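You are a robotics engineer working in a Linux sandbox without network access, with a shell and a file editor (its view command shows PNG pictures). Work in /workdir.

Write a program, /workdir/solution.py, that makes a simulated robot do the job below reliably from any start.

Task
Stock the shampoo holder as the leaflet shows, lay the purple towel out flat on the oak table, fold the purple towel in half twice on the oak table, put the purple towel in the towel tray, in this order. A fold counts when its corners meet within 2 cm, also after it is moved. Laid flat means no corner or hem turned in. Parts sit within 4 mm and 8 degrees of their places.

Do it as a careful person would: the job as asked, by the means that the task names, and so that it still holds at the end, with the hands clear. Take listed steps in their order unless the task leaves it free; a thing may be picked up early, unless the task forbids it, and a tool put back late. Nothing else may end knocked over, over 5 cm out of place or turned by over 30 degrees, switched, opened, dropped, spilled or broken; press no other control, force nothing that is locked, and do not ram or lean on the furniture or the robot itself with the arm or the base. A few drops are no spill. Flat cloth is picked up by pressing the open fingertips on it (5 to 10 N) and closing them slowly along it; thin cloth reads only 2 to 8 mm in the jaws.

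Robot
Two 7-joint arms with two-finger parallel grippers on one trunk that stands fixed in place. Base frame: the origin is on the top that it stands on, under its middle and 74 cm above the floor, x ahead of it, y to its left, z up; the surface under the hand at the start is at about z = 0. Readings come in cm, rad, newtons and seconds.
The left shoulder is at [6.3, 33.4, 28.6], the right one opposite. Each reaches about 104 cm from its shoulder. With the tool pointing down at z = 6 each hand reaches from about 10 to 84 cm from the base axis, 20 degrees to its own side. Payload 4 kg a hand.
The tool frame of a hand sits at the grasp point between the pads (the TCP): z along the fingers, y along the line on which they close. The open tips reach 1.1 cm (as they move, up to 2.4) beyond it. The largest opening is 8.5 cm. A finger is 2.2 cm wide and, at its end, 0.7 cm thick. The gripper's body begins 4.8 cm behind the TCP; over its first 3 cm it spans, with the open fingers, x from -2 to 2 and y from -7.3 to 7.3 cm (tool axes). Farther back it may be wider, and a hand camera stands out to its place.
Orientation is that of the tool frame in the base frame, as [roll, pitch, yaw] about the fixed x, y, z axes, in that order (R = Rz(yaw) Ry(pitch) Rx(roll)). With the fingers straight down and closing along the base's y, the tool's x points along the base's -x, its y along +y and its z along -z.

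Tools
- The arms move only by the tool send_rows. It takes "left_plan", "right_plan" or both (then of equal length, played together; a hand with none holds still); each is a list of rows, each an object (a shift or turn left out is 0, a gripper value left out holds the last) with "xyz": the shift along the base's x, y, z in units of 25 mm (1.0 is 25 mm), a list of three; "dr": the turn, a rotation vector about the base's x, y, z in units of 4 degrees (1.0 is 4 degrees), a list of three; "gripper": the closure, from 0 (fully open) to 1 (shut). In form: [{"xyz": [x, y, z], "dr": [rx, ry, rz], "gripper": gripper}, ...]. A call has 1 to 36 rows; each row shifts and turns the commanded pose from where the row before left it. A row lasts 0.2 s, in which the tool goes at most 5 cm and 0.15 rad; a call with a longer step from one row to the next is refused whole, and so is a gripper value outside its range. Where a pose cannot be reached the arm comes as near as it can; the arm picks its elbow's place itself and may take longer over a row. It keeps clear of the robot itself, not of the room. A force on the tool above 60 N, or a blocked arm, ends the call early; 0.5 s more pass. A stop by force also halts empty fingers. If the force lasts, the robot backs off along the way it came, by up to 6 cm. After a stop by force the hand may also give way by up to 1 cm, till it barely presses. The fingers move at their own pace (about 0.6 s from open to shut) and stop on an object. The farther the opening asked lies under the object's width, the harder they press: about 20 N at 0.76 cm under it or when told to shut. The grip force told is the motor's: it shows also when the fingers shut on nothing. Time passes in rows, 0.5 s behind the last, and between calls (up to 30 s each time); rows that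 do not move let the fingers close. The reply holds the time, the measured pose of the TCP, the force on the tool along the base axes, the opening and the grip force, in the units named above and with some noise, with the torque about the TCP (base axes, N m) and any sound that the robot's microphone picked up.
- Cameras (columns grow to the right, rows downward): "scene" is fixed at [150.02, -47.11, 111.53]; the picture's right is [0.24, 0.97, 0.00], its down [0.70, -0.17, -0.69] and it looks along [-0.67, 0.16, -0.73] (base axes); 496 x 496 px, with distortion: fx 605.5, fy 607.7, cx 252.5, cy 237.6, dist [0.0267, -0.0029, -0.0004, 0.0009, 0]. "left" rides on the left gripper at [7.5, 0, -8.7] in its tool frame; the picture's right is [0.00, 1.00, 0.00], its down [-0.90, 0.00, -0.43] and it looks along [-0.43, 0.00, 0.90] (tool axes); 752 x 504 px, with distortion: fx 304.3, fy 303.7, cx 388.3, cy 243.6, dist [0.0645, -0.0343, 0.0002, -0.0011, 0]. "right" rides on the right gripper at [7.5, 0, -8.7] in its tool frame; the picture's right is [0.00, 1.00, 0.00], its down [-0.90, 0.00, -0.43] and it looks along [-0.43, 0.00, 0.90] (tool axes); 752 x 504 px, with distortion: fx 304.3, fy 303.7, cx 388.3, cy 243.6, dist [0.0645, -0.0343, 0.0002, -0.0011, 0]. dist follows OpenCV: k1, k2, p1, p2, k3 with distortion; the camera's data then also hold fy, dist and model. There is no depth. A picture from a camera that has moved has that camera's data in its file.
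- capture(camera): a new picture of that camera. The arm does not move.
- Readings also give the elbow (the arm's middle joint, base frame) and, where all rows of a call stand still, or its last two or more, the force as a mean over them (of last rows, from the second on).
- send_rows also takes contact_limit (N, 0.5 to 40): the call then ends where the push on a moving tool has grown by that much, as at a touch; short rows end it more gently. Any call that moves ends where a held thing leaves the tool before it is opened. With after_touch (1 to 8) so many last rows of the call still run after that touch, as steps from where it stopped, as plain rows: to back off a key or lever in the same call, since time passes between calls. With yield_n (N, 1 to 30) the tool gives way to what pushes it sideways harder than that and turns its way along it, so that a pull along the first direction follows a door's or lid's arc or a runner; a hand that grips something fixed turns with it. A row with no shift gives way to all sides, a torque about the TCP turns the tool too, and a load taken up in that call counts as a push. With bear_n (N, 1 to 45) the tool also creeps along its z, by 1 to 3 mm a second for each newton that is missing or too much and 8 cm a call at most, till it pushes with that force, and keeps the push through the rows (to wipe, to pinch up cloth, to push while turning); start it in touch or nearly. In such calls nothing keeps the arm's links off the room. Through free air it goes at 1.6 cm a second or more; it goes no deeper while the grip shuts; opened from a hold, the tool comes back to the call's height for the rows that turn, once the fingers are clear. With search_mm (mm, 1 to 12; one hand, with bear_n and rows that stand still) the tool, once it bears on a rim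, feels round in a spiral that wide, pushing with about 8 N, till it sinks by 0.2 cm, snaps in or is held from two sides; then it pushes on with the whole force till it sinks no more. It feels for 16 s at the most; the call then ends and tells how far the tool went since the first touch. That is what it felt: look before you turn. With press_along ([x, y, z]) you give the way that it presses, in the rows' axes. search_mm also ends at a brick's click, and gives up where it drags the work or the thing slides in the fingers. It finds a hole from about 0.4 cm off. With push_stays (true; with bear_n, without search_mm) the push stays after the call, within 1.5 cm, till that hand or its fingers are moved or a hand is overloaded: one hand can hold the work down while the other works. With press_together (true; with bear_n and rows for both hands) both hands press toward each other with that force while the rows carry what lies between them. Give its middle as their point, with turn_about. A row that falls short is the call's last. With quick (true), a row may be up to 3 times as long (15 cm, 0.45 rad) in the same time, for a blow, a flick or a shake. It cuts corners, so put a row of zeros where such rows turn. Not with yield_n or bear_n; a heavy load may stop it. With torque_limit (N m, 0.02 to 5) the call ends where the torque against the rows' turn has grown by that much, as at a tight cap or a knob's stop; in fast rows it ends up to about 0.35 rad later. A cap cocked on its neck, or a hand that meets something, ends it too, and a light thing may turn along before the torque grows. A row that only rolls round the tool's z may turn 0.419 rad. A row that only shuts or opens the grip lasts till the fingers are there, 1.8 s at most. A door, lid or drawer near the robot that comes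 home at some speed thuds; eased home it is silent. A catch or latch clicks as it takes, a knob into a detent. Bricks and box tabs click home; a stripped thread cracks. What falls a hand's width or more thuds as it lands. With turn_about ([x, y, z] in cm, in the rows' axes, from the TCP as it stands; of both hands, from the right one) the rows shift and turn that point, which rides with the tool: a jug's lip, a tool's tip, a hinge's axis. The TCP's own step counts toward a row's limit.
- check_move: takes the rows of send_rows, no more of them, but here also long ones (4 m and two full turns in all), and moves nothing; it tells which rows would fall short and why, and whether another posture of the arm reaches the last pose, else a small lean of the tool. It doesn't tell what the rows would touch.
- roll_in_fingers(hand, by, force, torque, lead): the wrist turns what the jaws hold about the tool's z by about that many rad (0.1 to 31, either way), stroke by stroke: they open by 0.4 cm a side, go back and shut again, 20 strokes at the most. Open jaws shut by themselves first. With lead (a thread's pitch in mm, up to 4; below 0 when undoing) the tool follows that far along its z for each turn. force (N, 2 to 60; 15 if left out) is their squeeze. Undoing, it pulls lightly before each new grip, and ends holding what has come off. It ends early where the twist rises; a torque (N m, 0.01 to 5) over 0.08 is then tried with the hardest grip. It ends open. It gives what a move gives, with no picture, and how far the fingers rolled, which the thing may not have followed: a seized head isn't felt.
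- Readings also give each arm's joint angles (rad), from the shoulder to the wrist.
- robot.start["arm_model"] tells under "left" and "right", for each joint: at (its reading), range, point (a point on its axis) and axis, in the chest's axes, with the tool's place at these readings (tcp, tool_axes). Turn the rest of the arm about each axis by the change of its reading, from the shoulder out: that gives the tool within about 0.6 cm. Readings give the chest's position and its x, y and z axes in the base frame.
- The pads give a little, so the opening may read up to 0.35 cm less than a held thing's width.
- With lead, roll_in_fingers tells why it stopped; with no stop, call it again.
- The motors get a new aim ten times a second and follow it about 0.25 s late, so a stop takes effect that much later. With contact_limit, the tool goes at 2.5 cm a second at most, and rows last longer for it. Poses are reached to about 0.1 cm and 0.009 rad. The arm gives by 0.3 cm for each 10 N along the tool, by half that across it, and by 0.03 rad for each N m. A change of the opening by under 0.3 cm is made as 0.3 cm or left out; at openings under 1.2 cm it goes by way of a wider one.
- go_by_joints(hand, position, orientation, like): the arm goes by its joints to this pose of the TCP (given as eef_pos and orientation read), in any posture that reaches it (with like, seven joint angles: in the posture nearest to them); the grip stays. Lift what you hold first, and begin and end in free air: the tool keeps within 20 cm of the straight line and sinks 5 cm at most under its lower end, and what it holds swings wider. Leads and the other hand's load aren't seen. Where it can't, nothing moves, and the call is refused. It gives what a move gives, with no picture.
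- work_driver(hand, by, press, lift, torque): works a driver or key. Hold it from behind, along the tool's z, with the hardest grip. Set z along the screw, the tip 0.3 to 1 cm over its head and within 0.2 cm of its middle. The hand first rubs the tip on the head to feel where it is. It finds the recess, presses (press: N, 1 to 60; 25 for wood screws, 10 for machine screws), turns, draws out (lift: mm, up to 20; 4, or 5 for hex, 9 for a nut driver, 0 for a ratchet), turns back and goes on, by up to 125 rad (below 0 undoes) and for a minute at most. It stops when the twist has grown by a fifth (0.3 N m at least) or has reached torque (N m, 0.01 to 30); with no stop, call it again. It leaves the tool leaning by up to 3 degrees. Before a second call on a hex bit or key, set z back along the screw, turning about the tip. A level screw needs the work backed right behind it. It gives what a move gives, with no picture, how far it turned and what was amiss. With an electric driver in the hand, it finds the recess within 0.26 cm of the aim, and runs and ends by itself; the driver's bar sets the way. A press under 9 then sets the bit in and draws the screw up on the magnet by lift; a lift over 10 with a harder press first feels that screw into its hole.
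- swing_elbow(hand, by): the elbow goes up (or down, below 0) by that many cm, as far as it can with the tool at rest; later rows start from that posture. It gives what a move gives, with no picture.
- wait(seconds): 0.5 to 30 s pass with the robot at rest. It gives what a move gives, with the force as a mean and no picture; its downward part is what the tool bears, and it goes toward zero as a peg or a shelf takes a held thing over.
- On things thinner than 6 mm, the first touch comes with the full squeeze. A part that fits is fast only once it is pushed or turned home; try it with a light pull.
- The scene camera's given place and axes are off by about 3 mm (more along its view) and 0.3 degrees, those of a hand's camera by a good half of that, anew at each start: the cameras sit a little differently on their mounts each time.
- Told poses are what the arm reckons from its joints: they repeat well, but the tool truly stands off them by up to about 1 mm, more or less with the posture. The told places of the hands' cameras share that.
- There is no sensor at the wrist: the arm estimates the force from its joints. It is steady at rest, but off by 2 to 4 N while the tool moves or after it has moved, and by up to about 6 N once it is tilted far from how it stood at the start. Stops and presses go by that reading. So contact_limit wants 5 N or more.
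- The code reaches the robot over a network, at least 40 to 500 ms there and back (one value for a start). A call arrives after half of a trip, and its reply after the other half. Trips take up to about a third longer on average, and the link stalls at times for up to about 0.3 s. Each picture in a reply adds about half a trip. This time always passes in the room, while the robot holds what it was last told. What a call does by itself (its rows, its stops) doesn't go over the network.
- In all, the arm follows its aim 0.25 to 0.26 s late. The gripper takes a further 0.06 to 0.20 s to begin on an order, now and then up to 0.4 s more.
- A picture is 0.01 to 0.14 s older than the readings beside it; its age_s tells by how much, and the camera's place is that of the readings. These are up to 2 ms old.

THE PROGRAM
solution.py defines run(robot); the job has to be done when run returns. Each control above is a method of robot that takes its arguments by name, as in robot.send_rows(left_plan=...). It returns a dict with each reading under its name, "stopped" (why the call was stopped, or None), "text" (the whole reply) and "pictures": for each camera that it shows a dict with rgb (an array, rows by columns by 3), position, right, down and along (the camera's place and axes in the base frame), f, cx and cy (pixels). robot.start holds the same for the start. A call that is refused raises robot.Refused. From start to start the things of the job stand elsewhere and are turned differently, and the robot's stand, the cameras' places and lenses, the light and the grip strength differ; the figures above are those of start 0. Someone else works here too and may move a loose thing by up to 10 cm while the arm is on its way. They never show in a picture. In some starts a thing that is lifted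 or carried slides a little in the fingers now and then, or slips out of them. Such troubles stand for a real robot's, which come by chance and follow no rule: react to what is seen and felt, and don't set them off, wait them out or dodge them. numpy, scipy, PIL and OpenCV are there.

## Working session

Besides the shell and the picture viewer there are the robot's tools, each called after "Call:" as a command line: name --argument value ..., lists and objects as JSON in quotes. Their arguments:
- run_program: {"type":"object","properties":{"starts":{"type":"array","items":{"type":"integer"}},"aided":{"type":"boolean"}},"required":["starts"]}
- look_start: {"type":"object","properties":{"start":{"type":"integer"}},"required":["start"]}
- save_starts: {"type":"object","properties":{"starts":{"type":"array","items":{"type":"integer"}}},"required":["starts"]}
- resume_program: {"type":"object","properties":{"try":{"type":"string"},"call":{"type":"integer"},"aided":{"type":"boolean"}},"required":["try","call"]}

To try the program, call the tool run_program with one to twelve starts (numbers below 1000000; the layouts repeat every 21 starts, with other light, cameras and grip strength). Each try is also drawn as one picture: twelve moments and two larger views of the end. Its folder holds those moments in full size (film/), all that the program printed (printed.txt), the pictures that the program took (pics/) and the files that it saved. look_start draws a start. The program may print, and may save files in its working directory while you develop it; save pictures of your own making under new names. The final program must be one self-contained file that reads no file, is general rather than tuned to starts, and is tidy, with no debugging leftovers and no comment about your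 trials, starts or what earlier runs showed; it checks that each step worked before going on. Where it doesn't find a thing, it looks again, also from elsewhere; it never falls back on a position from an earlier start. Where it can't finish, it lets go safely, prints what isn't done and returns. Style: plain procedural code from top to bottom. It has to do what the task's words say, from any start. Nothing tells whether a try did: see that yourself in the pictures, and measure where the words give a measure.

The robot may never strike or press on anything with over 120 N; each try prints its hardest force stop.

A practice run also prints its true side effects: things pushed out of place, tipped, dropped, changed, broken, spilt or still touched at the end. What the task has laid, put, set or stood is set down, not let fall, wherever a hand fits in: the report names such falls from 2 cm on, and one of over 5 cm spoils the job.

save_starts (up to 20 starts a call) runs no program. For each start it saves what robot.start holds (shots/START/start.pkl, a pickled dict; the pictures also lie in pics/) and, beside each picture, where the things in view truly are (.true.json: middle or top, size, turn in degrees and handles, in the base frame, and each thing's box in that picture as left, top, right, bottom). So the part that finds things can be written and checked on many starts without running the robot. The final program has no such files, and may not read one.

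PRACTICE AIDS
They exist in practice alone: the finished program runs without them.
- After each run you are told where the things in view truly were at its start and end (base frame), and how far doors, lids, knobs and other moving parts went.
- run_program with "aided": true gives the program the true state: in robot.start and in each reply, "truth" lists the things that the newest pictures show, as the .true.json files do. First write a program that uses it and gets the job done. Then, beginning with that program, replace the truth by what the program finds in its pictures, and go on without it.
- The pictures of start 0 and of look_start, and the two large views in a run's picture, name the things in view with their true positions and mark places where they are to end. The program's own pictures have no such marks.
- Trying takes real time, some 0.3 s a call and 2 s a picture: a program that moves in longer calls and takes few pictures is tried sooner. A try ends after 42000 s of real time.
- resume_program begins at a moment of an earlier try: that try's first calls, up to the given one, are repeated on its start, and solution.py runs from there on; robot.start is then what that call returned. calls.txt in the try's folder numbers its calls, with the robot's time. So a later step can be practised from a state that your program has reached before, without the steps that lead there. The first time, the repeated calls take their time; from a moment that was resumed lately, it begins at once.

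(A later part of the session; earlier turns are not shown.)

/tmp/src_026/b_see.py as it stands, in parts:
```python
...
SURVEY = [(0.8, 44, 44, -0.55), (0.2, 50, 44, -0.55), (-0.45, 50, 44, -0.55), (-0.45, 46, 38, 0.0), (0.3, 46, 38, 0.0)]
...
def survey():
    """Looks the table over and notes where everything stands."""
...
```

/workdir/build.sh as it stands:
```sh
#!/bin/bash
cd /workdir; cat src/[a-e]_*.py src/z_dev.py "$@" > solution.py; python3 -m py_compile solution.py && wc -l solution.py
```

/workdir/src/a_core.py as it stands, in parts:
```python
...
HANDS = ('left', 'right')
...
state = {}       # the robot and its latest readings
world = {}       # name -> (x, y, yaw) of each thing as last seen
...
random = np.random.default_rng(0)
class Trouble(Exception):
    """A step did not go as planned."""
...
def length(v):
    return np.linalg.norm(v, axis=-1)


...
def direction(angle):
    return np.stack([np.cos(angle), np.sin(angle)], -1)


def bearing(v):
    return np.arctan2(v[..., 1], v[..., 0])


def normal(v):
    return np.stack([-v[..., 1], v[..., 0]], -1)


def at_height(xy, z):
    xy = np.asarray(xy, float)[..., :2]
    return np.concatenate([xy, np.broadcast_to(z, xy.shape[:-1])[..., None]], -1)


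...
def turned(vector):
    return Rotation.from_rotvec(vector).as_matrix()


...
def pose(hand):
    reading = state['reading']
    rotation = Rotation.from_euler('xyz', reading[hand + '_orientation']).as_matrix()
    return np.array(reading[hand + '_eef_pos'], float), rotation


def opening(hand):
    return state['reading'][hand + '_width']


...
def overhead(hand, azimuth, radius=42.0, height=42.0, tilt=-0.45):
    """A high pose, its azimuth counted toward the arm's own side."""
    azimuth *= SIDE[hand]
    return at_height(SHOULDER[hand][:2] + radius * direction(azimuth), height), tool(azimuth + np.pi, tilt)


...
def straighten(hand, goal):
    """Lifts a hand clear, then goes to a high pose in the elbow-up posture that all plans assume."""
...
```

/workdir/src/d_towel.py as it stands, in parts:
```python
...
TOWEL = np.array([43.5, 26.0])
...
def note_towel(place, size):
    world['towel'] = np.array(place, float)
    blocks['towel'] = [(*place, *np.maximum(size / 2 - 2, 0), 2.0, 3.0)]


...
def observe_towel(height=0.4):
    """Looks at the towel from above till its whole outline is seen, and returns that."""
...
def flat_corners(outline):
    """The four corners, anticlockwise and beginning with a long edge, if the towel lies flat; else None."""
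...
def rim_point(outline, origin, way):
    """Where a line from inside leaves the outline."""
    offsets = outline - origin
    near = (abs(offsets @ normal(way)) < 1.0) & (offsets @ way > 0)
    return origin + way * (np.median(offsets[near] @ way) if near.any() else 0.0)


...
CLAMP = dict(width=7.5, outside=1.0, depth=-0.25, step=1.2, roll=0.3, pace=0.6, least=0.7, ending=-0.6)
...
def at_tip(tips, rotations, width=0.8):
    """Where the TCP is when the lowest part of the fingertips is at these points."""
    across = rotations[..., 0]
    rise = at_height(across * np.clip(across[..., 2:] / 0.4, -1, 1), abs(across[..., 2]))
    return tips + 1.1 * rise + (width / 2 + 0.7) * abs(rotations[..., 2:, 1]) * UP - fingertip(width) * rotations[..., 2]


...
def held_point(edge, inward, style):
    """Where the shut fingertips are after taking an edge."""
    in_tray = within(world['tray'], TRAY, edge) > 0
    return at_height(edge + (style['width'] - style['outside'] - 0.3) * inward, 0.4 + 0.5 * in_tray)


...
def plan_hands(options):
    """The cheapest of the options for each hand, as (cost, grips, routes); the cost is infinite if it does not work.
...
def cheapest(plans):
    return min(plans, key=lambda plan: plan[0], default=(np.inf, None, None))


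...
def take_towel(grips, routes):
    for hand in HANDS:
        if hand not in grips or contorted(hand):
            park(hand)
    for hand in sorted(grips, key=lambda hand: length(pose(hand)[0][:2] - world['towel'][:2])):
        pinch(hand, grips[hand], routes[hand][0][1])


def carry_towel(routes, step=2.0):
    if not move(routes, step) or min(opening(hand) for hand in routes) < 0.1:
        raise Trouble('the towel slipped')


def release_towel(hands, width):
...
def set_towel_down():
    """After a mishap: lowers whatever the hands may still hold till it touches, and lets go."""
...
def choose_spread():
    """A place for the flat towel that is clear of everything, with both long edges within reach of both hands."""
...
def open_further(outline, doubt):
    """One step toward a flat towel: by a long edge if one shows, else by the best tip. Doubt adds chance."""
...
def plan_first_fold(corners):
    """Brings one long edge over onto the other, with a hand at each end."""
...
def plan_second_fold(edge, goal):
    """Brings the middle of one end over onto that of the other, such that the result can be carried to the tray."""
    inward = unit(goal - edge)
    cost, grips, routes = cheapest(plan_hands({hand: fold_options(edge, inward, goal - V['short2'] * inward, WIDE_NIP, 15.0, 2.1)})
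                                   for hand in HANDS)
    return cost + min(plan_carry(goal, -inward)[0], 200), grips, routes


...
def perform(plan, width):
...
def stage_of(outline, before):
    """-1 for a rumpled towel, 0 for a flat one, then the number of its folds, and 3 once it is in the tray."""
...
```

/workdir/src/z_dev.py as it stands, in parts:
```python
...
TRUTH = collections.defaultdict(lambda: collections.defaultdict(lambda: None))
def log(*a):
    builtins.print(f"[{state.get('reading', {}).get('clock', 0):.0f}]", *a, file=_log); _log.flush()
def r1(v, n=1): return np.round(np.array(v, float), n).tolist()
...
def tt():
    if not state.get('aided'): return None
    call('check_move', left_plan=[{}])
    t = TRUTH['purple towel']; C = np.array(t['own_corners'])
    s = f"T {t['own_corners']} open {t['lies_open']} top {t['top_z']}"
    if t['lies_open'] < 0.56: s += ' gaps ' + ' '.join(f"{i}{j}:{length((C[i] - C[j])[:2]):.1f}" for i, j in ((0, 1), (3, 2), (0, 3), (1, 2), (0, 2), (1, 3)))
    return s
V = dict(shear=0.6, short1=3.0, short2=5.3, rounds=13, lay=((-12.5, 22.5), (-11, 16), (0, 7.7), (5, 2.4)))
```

View /workdir/v/m.png

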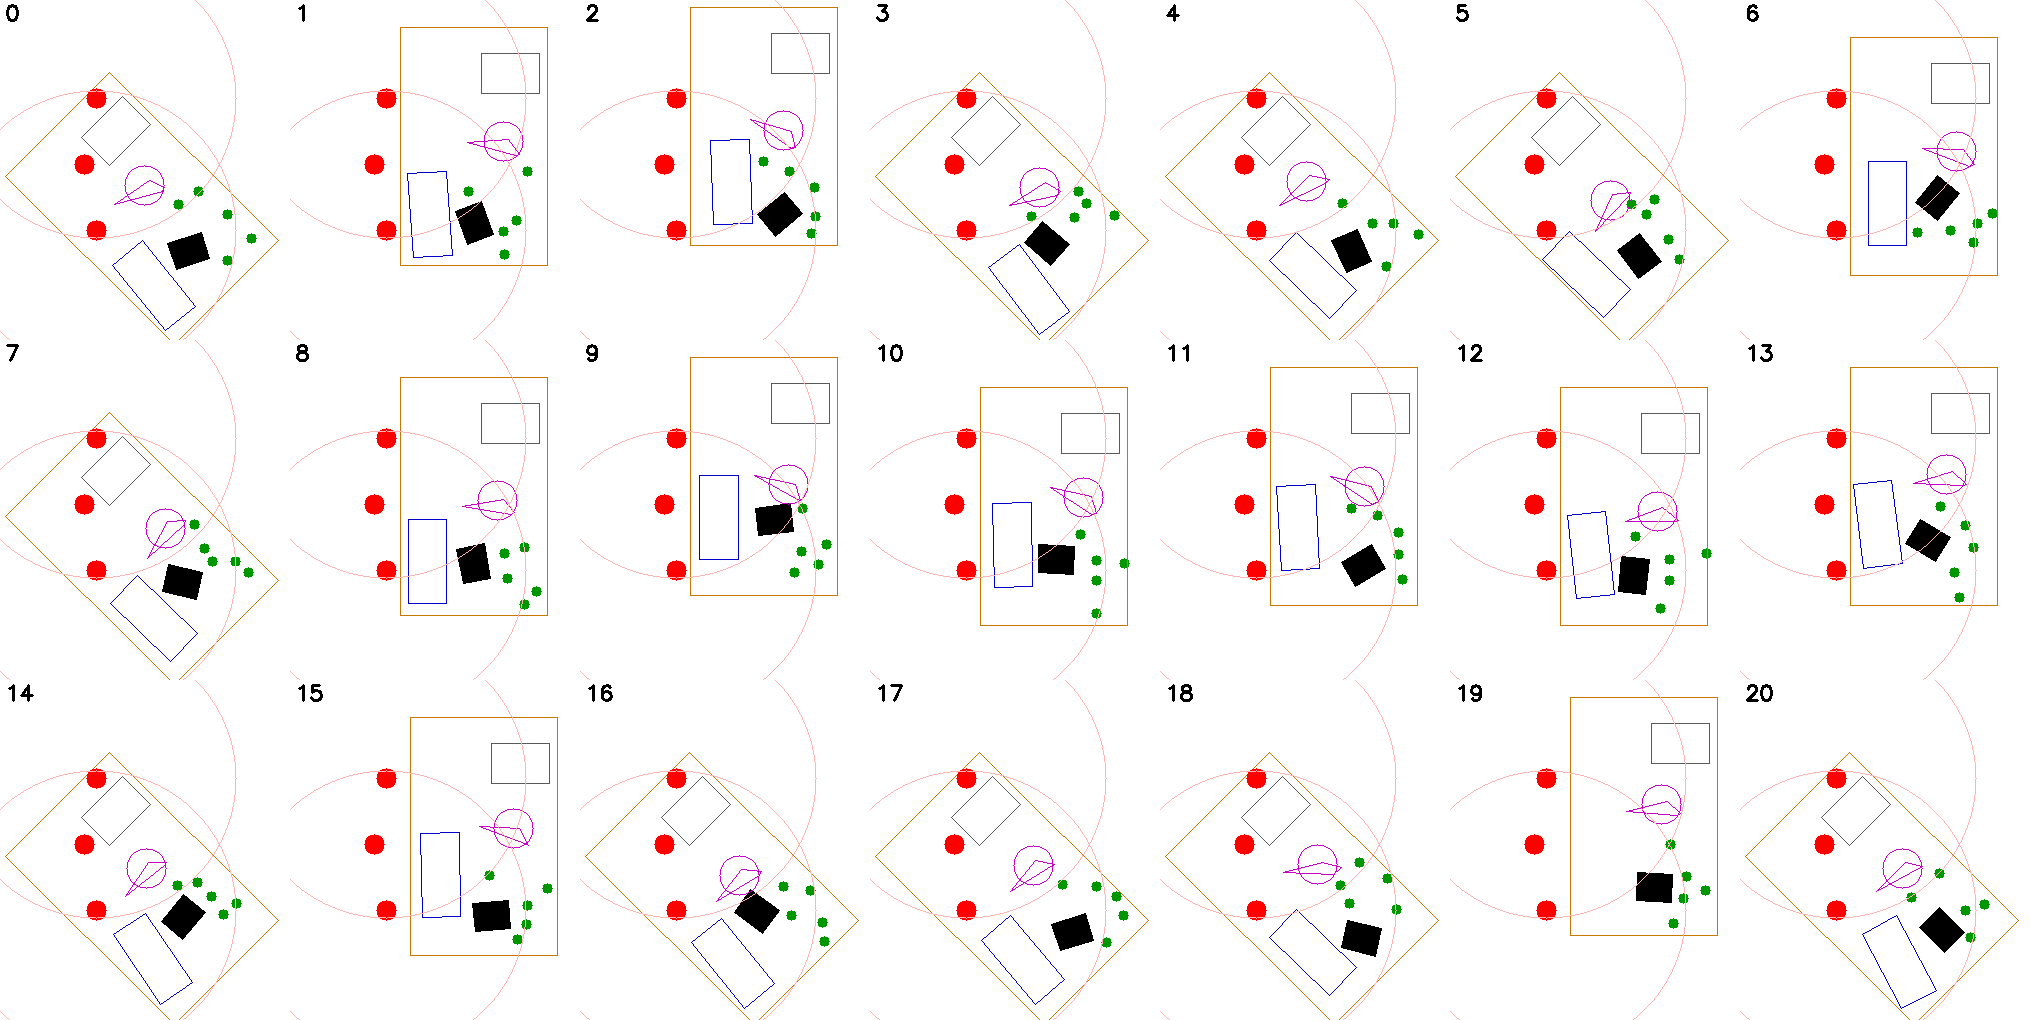

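```bash
cd /workdir && cat > exp/h4.py <<'EOF'
import json
def corners_now():
    tt(); return np.array(TRUTH['purple towel']['own_corners'])
def offsets(C, lay, way):
    D = C[lay, :2] - C[lay[0], :2]
    side = normal(way) * np.sign(normal(way) @ (C.mean(0)[:2] - world['towel'][:2]))
    return r1(D[1:] @ way, 2), r1(D[1:] @ side, 2), r1(length(D[:, None] - D).max(), 2)
def rolled(p, tip, inward, roll):
    R = turned(-roll * at_height(normal(inward), 0.0)) @ p[1]
    return at_tip(tip, R), R
def spine_carry(outline, axis, side, P, lay):
    style = dict(CLAMP, width=P['width'], outside=0.7, step=P['step'], roll=0.35, depth=P['depth'], least=0.3, ending=0.0)
    edge = rim_point(outline, world['towel'][:2] + P['off'] * side, -axis)
    start = held_point(edge, axis, style)[:2]; H = 22.3 - (P['width'] - 1.0)
    end = world['spread'][:2] - (H - 11 + 2) * axis; d = P['drag']
    tips = [at_height(start + s * axis, z) for s, z in ((0.5, 4.5), (H - 8, H - 4), (H - 3, H + 6))]
    tips += [at_height(end + s * axis, z) for s, z in ((H + d + 1.5, H + 6), (H + d - 0.5, H + 2), (H + d - 7, H - 3), (H - 7, H - 3.3), (3, 5.5), (0, 2.4))]
    plan = cheapest(plan_hands({h: [((edge, axis, bearing(axis) + f, style), tips, [bearing(axis) + f] * len(tips), 0.0) for f in (np.pi / 2, -np.pi / 2)]}) for h in HANDS)
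    if plan[1] is None: raise Trouble('no plan')
    h = list(plan[1])[0]; R = plan[2][h][1:]
    R = [rolled(p, t, axis, r) for p, t, r in zip(R, tips, P['roll'] * np.array([0, 0, 0, 1, 1, 1, 1, 1, 0.5]))]
    rec = dict(P, axis=r1(axis, 3), side=r1(side, 3), hand=h, C=[r1(corners_now()[lay], 2)], w=[], lean=[])
    def mark():
        rec['C'].append(r1(corners_now()[lay], 2)); rec['w'].append(opening(h)); rec['lean'].append(r1(pose(h)[1][:2, 2] @ axis, 2))
    take_towel(*plan[1:]); mark()
    for a, b in ((0, 2), (2, 4), (4, 6), (6, 7), (7, 9)):
        carry_towel({h: R[a:b]}, P['pace'] if a > 2 else 2.0); mark()
    release_towel([h], P['width'] + 0.5); mark(); rec['top'] = TRUTH['purple towel']['top_z']
    log('REC', json.dumps(rec))
    note_towel(np.r_[end + (H - 11) * axis, bearing(axis)], TOWEL / 2)
def run(robot):
    state.update(robot=robot, reading=robot.start, setbacks=0, aided=bool(robot.start.get('truth')))
    for t in robot.start.get('truth') or []: TRUTH[t['name']] = t
    pick = np.random.default_rng(int(abs(robot.start['pictures']['scene']['position'][0]) * 1e4))
    try:
        for h in HANDS: straighten(h, overhead(h, *SURVEY[0]))
        survey(); choose_spread(); state['lays'] = []; rounds = 0
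        while state['reading']['clock'] < 720:
            try:
                outline = observe_towel(); corners = flat_corners(outline)
                if corners is None:
                    open_further(outline, min(0.12 * max(rounds - 2, 0), 0.7)); rounds += 1
                    continue
                rounds = 0; C0 = corners_now(); V['shear'] = pick.uniform(0.6, 1.3)
                plan = plan_first_fold(corners); perform(plan, 5.5); way = plan[3]
                outline = observe_towel(0.9); C1 = corners_now(); stage_of(outline, 0)
                top = [i for i in range(4) if length(C1[i] - C0[i]) > 10]
                axis = direction(world['towel'][2]); axis *= np.sign(axis @ way)
                V['short2'] = pick.uniform(4.6, 5.6)
                perform(plan_second_fold(*[rim_point(outline, world['towel'][:2], end) for end in (-axis, axis)]), 6.5); w = state['laid']
                note_towel(world['towel'] + np.r_[TOWEL[0] / 4 * axis, 0], TOWEL / 2)
                outline = observe_towel(1.4); C = corners_now(); stage_of(outline, 1)
                moved = [i for i in range(4) if length(C[i] - C1[i]) > 15]
                if len(moved) != 2 or len(top) != 2 or len(set(moved) & set(top)) != 1: log('ODD'); continue
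                lay = [[i for i in range(4) if (i in moved) == a and (i in top) == b][0] for a, b in ((0, 0), (0, 1), (1, 1), (1, 0))]
                before = offsets(C, lay, axis)
                log('FOLD', r1(V['shear'], 2), r1(V['short2'], 2), w, before)
                while before[2] < 7.5 and C[:, 2].max() < 3.3 and state['reading']['clock'] < 850:
                    axis = direction(world['towel'][2]); axis *= np.sign(axis @ (C.mean(0)[:2] - world['towel'][:2]))
                    side = normal(axis) * np.sign(normal(axis) @ (C.mean(0)[:2] - world['towel'][:2]))
                    P = dict(width=pick.uniform(4.0, 7.5), step=pick.uniform(0.7, 1.9), depth=pick.uniform(-0.35, -0.1), off=pick.choice([0.0, 0.0, 2.0]), drag=pick.choice([0.0, 2.0, 5.0]),
                             roll=np.clip(pick.normal(0.12 * before[0][2], 0.25), -0.7, 0.5), pace=pick.choice([1.0, 2.0]))
                    spine_carry(outline, axis, side, {k: round(float(v), 2) for k, v in P.items()}, lay)
                    outline = observe_towel(1.4); C = corners_now(); stage_of(outline, 1)
                    axis = direction(world['towel'][2]); axis *= np.sign(axis @ (C.mean(0)[:2] - world['towel'][:2]))
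                    before = offsets(C, lay, axis); log('AFTER', before)
            except Trouble as t:
                log('TROUBLE', t); set_towel_down()
    except Exception: log(traceback.format_exc())
EOF
./build.sh exp/h4.py; for d in runs/029_*; do echo $d $(grep -h FOLD $d/log.txt | head -1 | cut -c1-8); done
```

```text
1769 solution.py
runs/029_start1 [343] FO
runs/029_start10 [438] FO
runs/029_start11
runs/029_start12 [310] FO
runs/029_start13 [291] FO
runs/029_start15 [573] FO
runs/029_start19 [378] FO
runs/029_start2 [337] FO
runs/029_start22
runs/029_start6 [295] FO
runs/029_start8 [288] FO
runs/029_start9 [363] FO
```

Call:
run_program --starts '[13,12,6,8,2,1,9,19,10,0,4,17]' --aided true

```text
start 13: the program ran to its end; ended at 736 s after 478 calls; force stops 0; side effects: none; picture: runs/033_start13/film.png
truly, at the start (base frame, cm): shampoo holder middle [51.8, -18.1, 1.5], turned -31.0 degrees; small shampoo bottle middle [74.7, -21.3, 5.8], turned 55.0 degrees; small rinse bottle middle [65.0, -33.8, 5.8], turned 133.0 degrees; scalp tonic bottle middle [58.0, -1.1, 5.8], turned -32.0 degrees; small mask tub middle [67.5, -46.5, 2.1], turned -95.0 degrees; scalp brush middle [70.4, -10.6, 2.4], turned 153.0 degrees; purple towel middle [61.2, 14.9, 2.1], its own corners [[64.0, 16.3, 0.3], [70.8, 10.0, 1.8], [69.2, 9.5, 4.8], [44.6, 10.6, 0.7]], 30% lying open; oak table top [49.8, 9.0, 0.0], turned 90.0 degrees; towel tray top [68.0, 45.5, 0.5], turned 90.0 degrees; shampoo holder leaflet middle [26.7, -9.9, 13.3], turned 97.0 degrees
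truly, at the end (base frame, cm): shampoo holder middle [51.8, -18.1, 1.5], turned -31.0 degrees; small shampoo bottle middle [74.7, -21.3, 5.8], turned 55.0 degrees; small rinse bottle middle [65.0, -33.8, 5.8], turned 133.0 degrees; scalp tonic bottle middle [58.0, -1.1, 5.8], turned -32.0 degrees; small mask tub middle [67.5, -46.5, 2.1], turned -95.0 degrees; scalp brush middle [70.4, -10.6, 2.4], turned 153.0 degrees; purple towel middle [32.6, 43.8, 2.6], its own corners [[37.6, 44.8, 0.7], [37.4, 42.9, 0.9], [37.9, 43.2, 0.3], [36.8, 39.7, 0.6]], 18% lying open; oak table top [49.8, 9.0, 0.0], turned 90.0 degrees; towel tray top [68.0, 45.5, 0.5], turned 90.0 degrees; towel tray middle [68.0, 45.5, 1.1], turned 90.0 degrees

start 12: the program ran to its end; ended at 813 s after 543 calls; force stops 0; side effects: none; picture: runs/033_start12/film.png
truly, at the start (base frame, cm): shampoo holder middle [49.7, -35.6, 1.5], turned -96.0 degrees; small shampoo bottle middle [50.4, -16.1, 5.8], turned -6.0 degrees; small rinse bottle middle [67.3, -37.8, 5.8], turned -93.0 degrees; scalp tonic bottle middle [86.1, -24.5, 5.8], turned 149.0 degrees; small mask tub middle [67.5, -27.4, 2.1], turned 160.0 degrees; scalp brush middle [62.9, -52.2, 2.4], turned -82.0 degrees; purple towel middle [61.7, -3.5, 2.1], its own corners [[64.2, -1.7, 0.3], [71.9, -8.1, 1.2], [70.1, -8.3, 4.8], [45.5, -8.7, 0.7]], 29% lying open; oak table top [49.7, -1.0, 0.0], turned 90.0 degrees; towel tray top [68.0, 35.5, 0.5], turned 90.0 degrees; shampoo holder leaflet middle [28.3, -25.3, 13.3], turned 96.0 degrees; towel tray middle [68.0, 35.5, 1.1], turned 90.0 degrees
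truly, at the end (base frame, cm): shampoo holder middle [49.7, -35.6, 1.5], turned -96.0 degrees; small shampoo bottle middle [50.4, -16.1, 5.8], turned -6.0 degrees; small rinse bottle middle [67.3, -37.8, 5.8], turned -93.0 degrees; scalp tonic bottle middle [86.1, -24.5, 5.8], turned 149.0 degrees; small mask tub middle [67.5, -27.4, 2.1], turned 160.0 degrees; scalp brush middle [62.9, -52.2, 2.4], turned -82.0 degrees; purple towel middle [30.6, 30.7, 1.2], its own corners [[31.6, 43.7, 0.8], [33.2, 41.7, 1.6], [38.5, 38.8, 0.3], [33.4, 43.6, 0.9]], 31% lying open; oak table top [49.7, -1.0, 0.0], turned 90.0 degrees; towel tray top [68.0, 35.5, 0.5], turned 90.0 degrees; shampoo holder leaflet middle [28.3, -25.3, 13.3], turned 96.0 degrees

start 6: the program ran to its end; ended at 794 s after 449 calls; force stops 0; side effects: none; picture: runs/033_start6/film.png
truly, at the start (base frame, cm): shampoo holder middle [56.6, -16.7, 1.5], turned -129.0 degrees; small shampoo bottle middle [83.9, -24.4, 5.8], turned 129.0 degrees; small rinse bottle middle [46.7, -34.1, 5.8], turned -75.0 degrees; scalp tonic bottle middle [76.5, -29.5, 5.8], turned -37.0 degrees; small mask tub middle [62.8, -33.1, 2.1], turned -77.0 degrees; scalp brush middle [74.3, -39.1, 2.4], turned -149.0 degrees; purple towel middle [66.2, 6.5, 2.1], its own corners [[69.6, 7.5, 0.3], [74.8, 0.0, 3.2], [72.4, -1.0, 4.5], [49.1, 8.1, 0.7]], 29% lying open; oak table top [49.8, 4.0, 0.0], turned 90.0 degrees; towel tray top [68.0, 40.5, 0.5], turned 90.0 degrees; shampoo holder leaflet middle [31.5, -19.6, 13.3], turned 90.0 degrees
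truly, at the end (base frame, cm): shampoo holder middle [56.6, -16.7, 1.5], turned -129.0 degrees; small shampoo bottle middle [83.9, -24.4, 5.8], turned 129.0 degrees; small rinse bottle middle [46.7, -34.1, 5.8], turned -75.0 degrees; scalp tonic bottle middle [76.5, -29.5, 5.8], turned -37.0 degrees; small mask tub middle [62.8, -33.1, 2.1], turned -77.0 degrees; scalp brush middle [74.3, -39.1, 2.4], turned -149.0 degrees; purple towel middle [36.5, 35.1, 2.8], its own corners [[42.1, 27.6, 0.6], [39.7, 27.9, 0.8], [34.6, 23.7, 1.5], [41.2, 28.4, 0.3]], 19% lying open; oak table top [49.8, 4.0, 0.0], turned 90.0 degrees; towel tray top [68.0, 40.5, 0.5], turned 90.0 degrees; towel tray middle [68.0, 40.5, 1.1], turned 90.0 degrees

start 8: the program ran to its end; ended at 867 s after 554 calls; force stops 0; side effects: none; picture: runs/033_start8/film.png
truly, at the start (base frame, cm): shampoo holder middle [49.6, -29.7, 1.5], turned -79.0 degrees; small shampoo bottle middle [80.9, -43.6, 5.8], turned 7.0 degrees; small rinse bottle middle [75.0, -50.2, 5.8], turned -126.0 degrees; scalp tonic bottle middle [66.7, -37.0, 5.8], turned 169.0 degrees; small mask tub middle [74.8, -21.6, 2.1], turned -6.0 degrees; scalp brush middle [65.1, -24.4, 2.4], turned 51.0 degrees; purple towel middle [61.4, 1.9, 2.1], its own corners [[64.5, 2.7, 0.3], [70.1, -4.0, 2.2], [68.1, -4.8, 5.0], [44.0, -0.8, 0.8]], 31% lying open; oak table top [49.8, 4.0, 0.0], turned 90.0 degrees; towel tray top [68.0, 40.5, 0.5], turned 90.0 degrees; shampoo holder leaflet middle [26.6, -28.5, 13.3], turned 90.0 degrees
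truly, at the end (base frame, cm): shampoo holder middle [49.6, -29.7, 1.5], turned -79.0 degrees; small shampoo bottle middle [80.9, -43.6, 5.8], turned 7.0 degrees; small rinse bottle middle [75.0, -50.2, 5.8], turned -126.0 degrees; scalp tonic bottle middle [66.7, -37.0, 5.8], turned 169.0 degrees; small mask tub middle [74.8, -21.6, 2.1], turned -6.0 degrees; scalp brush middle [65.1, -24.4, 2.4], turned 51.0 degrees; purple towel middle [29.1, 35.7, 1.2], its own corners [[39.7, 43.5, 0.9], [37.4, 42.5, 0.3], [38.2, 41.8, 1.6], [36.2, 45.7, 0.4]], 29% lying open; oak table top [49.8, 4.0, 0.0], turned 90.0 degrees; towel tray top [68.0, 40.5, 0.5], turned 90.0 degrees; shampoo holder leaflet middle [26.6, -28.5, 13.3], turned 90.0 degrees

start 2: the program ran to its end; ended at 820 s after 493 calls; force stops 0; side effects: none; picture: runs/033_start2/film.png
truly, at the start (base frame, cm): shampoo holder middle [57.8, -24.8, 1.5], turned -141.0 degrees; small shampoo bottle middle [62.6, -3.7, 5.8], turned 175.0 degrees; small rinse bottle middle [73.7, -34.7, 5.8], turned -20.0 degrees; scalp tonic bottle middle [49.6, 1.6, 5.8], turned -165.0 degrees; small mask tub middle [75.1, -11.6, 2.1], turned 146.0 degrees; scalp brush middle [75.5, -25.8, 2.4], turned 100.0 degrees; purple towel middle [59.7, 17.1, 2.2], its own corners [[63.6, 16.7, 0.3], [65.7, 8.3, 2.5], [63.6, 8.0, 3.9], [42.9, 22.4, 0.7]], 29% lying open; oak table top [49.8, 19.0, 0.0], turned 90.0 degrees; towel tray top [68.0, 55.5, 0.5], turned 90.0 degrees; shampoo holder leaflet middle [33.6, -8.6, 13.3], turned 92.0 degrees; towel tray middle [68.0, 55.5, 1.1], turned 90.0 degrees
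truly, at the end (base frame, cm): shampoo holder middle [57.8, -24.8, 1.5], turned -141.0 degrees; small shampoo bottle middle [62.6, -3.7, 5.8], turned 175.0 degrees; small rinse bottle middle [73.7, -34.7, 5.8], turned -20.0 degrees; scalp tonic bottle middle [49.6, 1.6, 5.8], turned -165.0 degrees; small mask tub middle [75.1, -11.6, 2.1], turned 146.0 degrees; scalp brush middle [75.5, -25.8, 2.4], turned 100.0 degrees; purple towel middle [27.6, 43.1, 1.3], its own corners [[39.1, 37.7, 0.3], [35.2, 34.7, 0.9], [33.5, 32.3, 1.1], [34.0, 33.6, 2.7]], 32% lying open; oak table top [49.8, 19.0, 0.0], turned 90.0 degrees; towel tray top [68.0, 55.5, 0.5], turned 90.0 degrees

start 1: the program ran to its end; ended at 820 s after 471 calls; force stops 0; side effects: none; picture: runs/033_start1/film.png
truly, at the start (base frame, cm): shampoo holder middle [50.1, -29.2, 1.5], turned -70.0 degrees; small shampoo bottle middle [71.2, -28.0, 5.8], turned 10.0 degrees; small rinse bottle middle [64.3, -33.6, 5.8], turned 174.0 degrees; scalp tonic bottle middle [46.9, -13.5, 5.8], turned 113.0 degrees; small mask tub middle [64.9, -45.0, 2.1], turned -85.0 degrees; scalp brush middle [76.7, -3.6, 2.4], turned -68.0 degrees; purple towel middle [64.3, 11.5, 2.1], its own corners [[67.2, 12.3, 0.3], [72.4, 5.2, 2.8], [70.3, 4.5, 4.1], [46.3, 11.0, 0.7]], 31% lying open; oak table top [49.8, 9.0, 0.0], turned 90.0 degrees; towel tray top [68.0, 45.5, 0.5], turned 90.0 degrees; shampoo holder leaflet middle [27.8, -25.0, 13.3], turned 94.0 degrees; towel tray middle [68.0, 45.5, 1.1], turned 90.0 degrees
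truly, at the end (base frame, cm): shampoo holder middle [50.1, -29.2, 1.5], turned -70.0 degrees; small shampoo bottle middle [71.2, -28.0, 5.8], turned 10.0 degrees; small rinse bottle middle [64.3, -33.6, 5.8], turned 174.0 degrees; scalp tonic bottle middle [46.9, -13.5, 5.8], turned 113.0 degrees; small mask tub middle [64.9, -45.0, 2.1], turned -85.0 degrees; scalp brush middle [76.7, -3.6, 2.4], turned -68.0 degrees; purple towel middle [26.7, 41.9, 1.6], its own corners [[31.2, 52.6, 0.3], [35.5, 50.5, 0.3], [31.7, 51.3, 2.1], [34.7, 50.4, 1.4]], 26% lying open; oak table top [49.8, 9.0, 0.0], turned 90.0 degrees; towel tray top [68.0, 45.5, 0.5], turned 90.0 degrees; shampoo holder leaflet middle [27.8, -25.0, 13.3], turned 94.0 degrees

start 9: the program ran to its end; ended at 754 s after 381 calls; force stops 0; side effects: none; picture: runs/033_start9/film.png
truly, at the start (base frame, cm): shampoo holder middle [55.1, -7.7, 1.5], turned -173.0 degrees; small shampoo bottle middle [80.9, -20.1, 5.8], turned 145.0 degrees; small rinse bottle middle [68.6, -23.3, 5.8], turned 115.0 degrees; scalp tonic bottle middle [64.9, -34.2, 5.8], turned 108.0 degrees; small mask tub middle [68.9, -1.9, 2.1], turned -178.0 degrees; scalp brush middle [77.1, -29.9, 2.4], turned 63.0 degrees; purple towel middle [61.9, 10.1, 2.0], its own corners [[65.4, 10.2, 0.3], [67.9, 2.0, 2.8], [66.5, 2.3, 4.6], [45.0, 14.5, 0.8]], 31% lying open; oak table top [49.8, 14.0, 0.0], turned 90.0 degrees; towel tray top [68.0, 50.5, 0.5], turned 90.0 degrees; shampoo holder leaflet middle [27.1, -6.5, 13.3], turned 90.0 degrees
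truly, at the end (base frame, cm): shampoo holder middle [55.1, -7.7, 1.5], turned -173.0 degrees; small shampoo bottle middle [80.9, -20.1, 5.8], turned 145.0 degrees; small rinse bottle middle [68.6, -23.3, 5.8], turned 115.0 degrees; scalp tonic bottle middle [64.9, -34.2, 5.8], turned 108.0 degrees; small mask tub middle [68.9, -1.9, 2.1], turned -178.0 degrees; scalp brush middle [77.1, -29.9, 2.4], turned 63.0 degrees; purple towel middle [32.5, 45.7, 1.0], its own corners [[45.4, 61.8, 0.6], [45.7, 60.9, 0.9], [32.7, 28.9, 0.3], [35.8, 33.2, 0.8]], 43% lying open; oak table top [49.8, 14.0, 0.0], turned 90.0 degrees; towel tray top [68.0, 50.5, 0.5], turned 90.0 degrees; towel tray middle [68.0, 50.5, 1.1], turned 90.0 degrees

start 19: the program ran to its end; ended at 852 s after 608 calls; force stops 0; side effects: none; picture: runs/033_start19/film.png
truly, at the start (base frame, cm): shampoo holder middle [60.0, -21.3, 1.5], turned 177.0 degrees; small shampoo bottle middle [76.0, -16.2, 5.8], turned -100.0 degrees; small rinse bottle middle [74.4, -27.1, 5.8], turned 44.0 degrees; scalp tonic bottle middle [67.9, 0.2, 5.8], turned 43.0 degrees; small mask tub middle [69.7, -39.3, 2.1], turned 120.0 degrees; scalp brush middle [85.6, -22.8, 2.4], turned -139.0 degrees; purple towel middle [63.3, 19.8, 2.1], its own corners [[66.5, 21.6, 0.3], [73.1, 15.6, 2.9], [71.1, 14.3, 4.4], [46.1, 16.3, 0.8]], 29% lying open; oak table top [54.8, 14.0, 0.0], turned 90.0 degrees; towel tray top [73.0, 50.5, 0.5], turned 90.0 degrees
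truly, at the end (base frame, cm): shampoo holder middle [60.0, -21.3, 1.5], turned 177.0 degrees; small shampoo bottle middle [76.0, -16.2, 5.8], turned -100.0 degrees; small rinse bottle middle [74.4, -27.1, 5.8], turned 44.0 degrees; scalp tonic bottle middle [67.9, 0.2, 5.8], turned 43.0 degrees; small mask tub middle [69.7, -39.3, 2.1], turned 120.0 degrees; scalp brush middle [85.6, -22.8, 2.4], turned -139.0 degrees; purple towel middle [31.8, 32.3, 1.6], its own corners [[38.5, 41.3, 1.0], [38.0, 41.8, 1.2], [40.9, 42.8, 0.3], [41.9, 34.8, 0.3]], 28% lying open; oak table top [54.8, 14.0, 0.0], turned 90.0 degrees; towel tray top [73.0, 50.5, 0.5], turned 90.0 degrees

start 10: the program ran to its end; ended at 868 s after 545 calls; force stops 0; side effects: none; picture: runs/033_start10/film.png
truly, at the start (base frame, cm): shampoo holder middle [50.8, -27.5, 1.5], turned 178.0 degrees; small shampoo bottle middle [71.0, -54.4, 5.8], turned 102.0 degrees; small rinse bottle middle [71.0, -37.8, 5.8], turned -63.0 degrees; scalp tonic bottle middle [85.0, -29.6, 5.8], turned -78.0 degrees; small mask tub middle [63.1, -14.8, 2.1], turned -160.0 degrees; scalp brush middle [70.9, -27.8, 2.4], turned -139.0 degrees; purple towel middle [64.5, 3.7, 2.1], its own corners [[68.3, 3.8, 0.3], [71.1, -4.7, 3.2], [68.5, -5.1, 4.4], [47.8, 8.6, 0.7]], 29% lying open; oak table top [49.8, -1.0, 0.0], turned 90.0 degrees; towel tray top [68.0, 35.5, 0.5], turned 90.0 degrees
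truly, at the end (base frame, cm): shampoo holder middle [50.8, -27.5, 1.5], turned 178.0 degrees; small shampoo bottle middle [71.0, -54.4, 5.8], turned 102.0 degrees; small rinse bottle middle [71.0, -37.8, 5.8], turned -63.0 degrees; scalp tonic bottle middle [85.0, -29.6, 5.8], turned -78.0 degrees; small mask tub middle [63.1, -14.8, 2.1], turned -160.0 degrees; scalp brush middle [70.9, -27.8, 2.4], turned -139.0 degrees; purple towel middle [30.2, 29.5, 2.2], its own corners [[42.3, 30.1, 1.4], [40.4, 31.9, 2.6], [41.4, 32.2, 1.2], [42.0, 31.8, 1.9]], 22% lying open; oak table top [49.8, -1.0, 0.0], turned 90.0 degrees; towel tray top [68.0, 35.5, 0.5], turned 90.0 degrees

start 0: the program ran to its end; ended at 845 s after 500 calls; force stops 0; side effects: none; picture: runs/033_start0/film.png
truly, at the start (base frame, cm): shampoo holder middle [52.1, -43.3, 1.5], turned 18.0 degrees; small shampoo bottle middle [47.0, -20.2, 5.8], turned -91.0 degrees; small rinse bottle middle [83.6, -37.1, 5.8], turned -33.0 degrees; scalp tonic bottle middle [71.3, -24.8, 5.8], turned -2.0 degrees; small mask tub middle [71.7, -48.1, 2.1], turned 42.0 degrees; scalp brush middle [57.2, -13.7, 2.4], turned 52.0 degrees; purple towel middle [29.9, -10.4, 2.1], its own corners [[32.3, -7.9, 0.3], [40.0, -11.4, 2.7], [38.8, -13.5, 4.5], [15.0, -20.2, 0.8]], 31% lying open; oak table top [28.8, -22.1, 0.0], turned 135.0 degrees; shampoo holder leaflet middle [34.9, -60.6, 13.3], turned 129.0 degrees
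truly, at the end (base frame, cm): shampoo holder middle [52.1, -43.3, 1.5], turned 18.0 degrees; small shampoo bottle middle [47.0, -20.2, 5.8], turned -91.0 degrees; small rinse bottle middle [83.6, -37.1, 5.8], turned -33.0 degrees; scalp tonic bottle middle [71.3, -24.8, 5.8], turned -2.0 degrees; small mask tub middle [71.7, -48.1, 2.1], turned 42.0 degrees; scalp brush middle [57.2, -13.7, 2.4], turned 52.0 degrees; purple towel middle [29.3, -7.5, 1.4], its own corners [[34.6, -19.2, 1.1], [36.1, -16.1, 0.3], [38.3, -15.3, 1.3], [39.5, -13.3, 0.8]], 29% lying open; oak table top [28.8, -22.1, 0.0], turned 135.0 degrees; towel tray top [15.9, 16.6, 0.5], turned 135.0 degrees

start 4: the program ran to its end; ended at 859 s after 414 calls; force stops 0; side effects: none; picture: runs/033_start4/film.png
truly, at the start (base frame, cm): shampoo holder middle [53.7, -43.2, 1.5], turned 114.0 degrees; small shampoo bottle middle [71.2, -51.0, 5.8], turned 157.0 degrees; small rinse bottle middle [64.2, -29.4, 5.8], turned 90.0 degrees; scalp tonic bottle middle [49.0, -19.5, 5.8], turned 161.0 degrees; small mask tub middle [74.4, -29.4, 2.1], turned 27.0 degrees; scalp brush middle [87.2, -35.2, 2.4], turned -8.0 degrees; purple towel middle [31.1, -8.4, 2.2], its own corners [[32.5, -5.5, 0.3], [42.4, -7.3, 1.8], [40.6, -9.4, 3.8], [17.7, -20.4, 0.8]], 28% lying open; oak table top [28.8, -22.1, 0.0], turned 135.0 degrees; towel tray top [15.9, 16.6, 0.5], turned 135.0 degrees; shampoo holder leaflet middle [34.3, -55.6, 13.3], turned 136.0 degrees
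truly, at the end (base frame, cm): shampoo holder middle [53.7, -43.2, 1.5], turned 114.0 degrees; small shampoo bottle middle [71.2, -51.0, 5.8], turned 157.0 degrees; small rinse bottle middle [64.2, -29.4, 5.8], turned 90.0 degrees; scalp tonic bottle middle [21.1, -28.0, 1.9], turned 36.0 degrees; small mask tub middle [74.4, -29.4, 2.1], turned 27.0 degrees; scalp brush middle [87.2, -35.2, 2.4], turned -8.0 degrees; purple towel middle [36.6, -7.6, 1.4], its own corners [[47.0, -6.9, 2.0], [47.8, -9.0, 2.0], [49.4, -7.5, 0.8], [48.6, -10.5, 0.3]], 26% lying open; oak table top [28.8, -22.1, 0.0], turned 135.0 degrees; towel tray top [15.6, 17.1, 0.5], turned 136.0 degrees

start 17: the program ran to its end; ended at 768 s after 331 calls; force stops 0; side effects: none; picture: runs/033_start17/film.png
truly, at the start (base frame, cm): shampoo holder middle [59.2, -43.9, 1.5], turned 17.0 degrees; small shampoo bottle middle [84.6, -35.4, 5.8], turned -161.0 degrees; small rinse bottle middle [70.8, -20.9, 5.8], turned -116.0 degrees; scalp tonic bottle middle [81.2, -25.8, 5.8], turned -43.0 degrees; small mask tub middle [53.8, -19.9, 2.1], turned -89.0 degrees; scalp brush middle [75.8, -49.0, 2.4], turned -22.0 degrees; purple towel middle [39.3, -10.7, 2.1], its own corners [[40.5, -8.2, 0.3], [50.1, -10.2, 2.3], [48.8, -10.6, 5.2], [28.0, -23.7, 0.8]], 30% lying open; oak table top [28.8, -22.1, 0.0], turned 135.0 degrees; towel tray top [15.9, 16.6, 0.5], turned 135.0 degrees; shampoo holder leaflet middle [34.3, -57.8, 13.3], turned 130.0 degrees; towel tray middle [15.9, 16.6, 1.1], turned 135.0 degrees
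truly, at the end (base frame, cm): shampoo holder middle [59.2, -43.9, 1.5], turned 17.0 degrees; small shampoo bottle middle [84.6, -35.4, 5.8], turned -161.0 degrees; small rinse bottle middle [70.8, -20.9, 5.8], turned -116.0 degrees; scalp tonic bottle middle [81.2, -25.8, 5.8], turned -43.0 degrees; small mask tub middle [53.3, -20.5, 2.1], turned -92.0 degrees; scalp brush middle [75.8, -49.0, 2.4], turned -22.0 degrees; purple towel middle [42.2, -6.9, 1.3], its own corners [[36.4, -24.8, 0.3], [49.8, -12.7, 0.3], [38.0, -3.4, 2.6], [35.4, -4.6, 1.1]], 49% lying open; oak table top [28.8, -22.1, 0.0], turned 135.0 degrees; towel tray middle [15.9, 16.6, 1.1], turned 135.0 degrees
```

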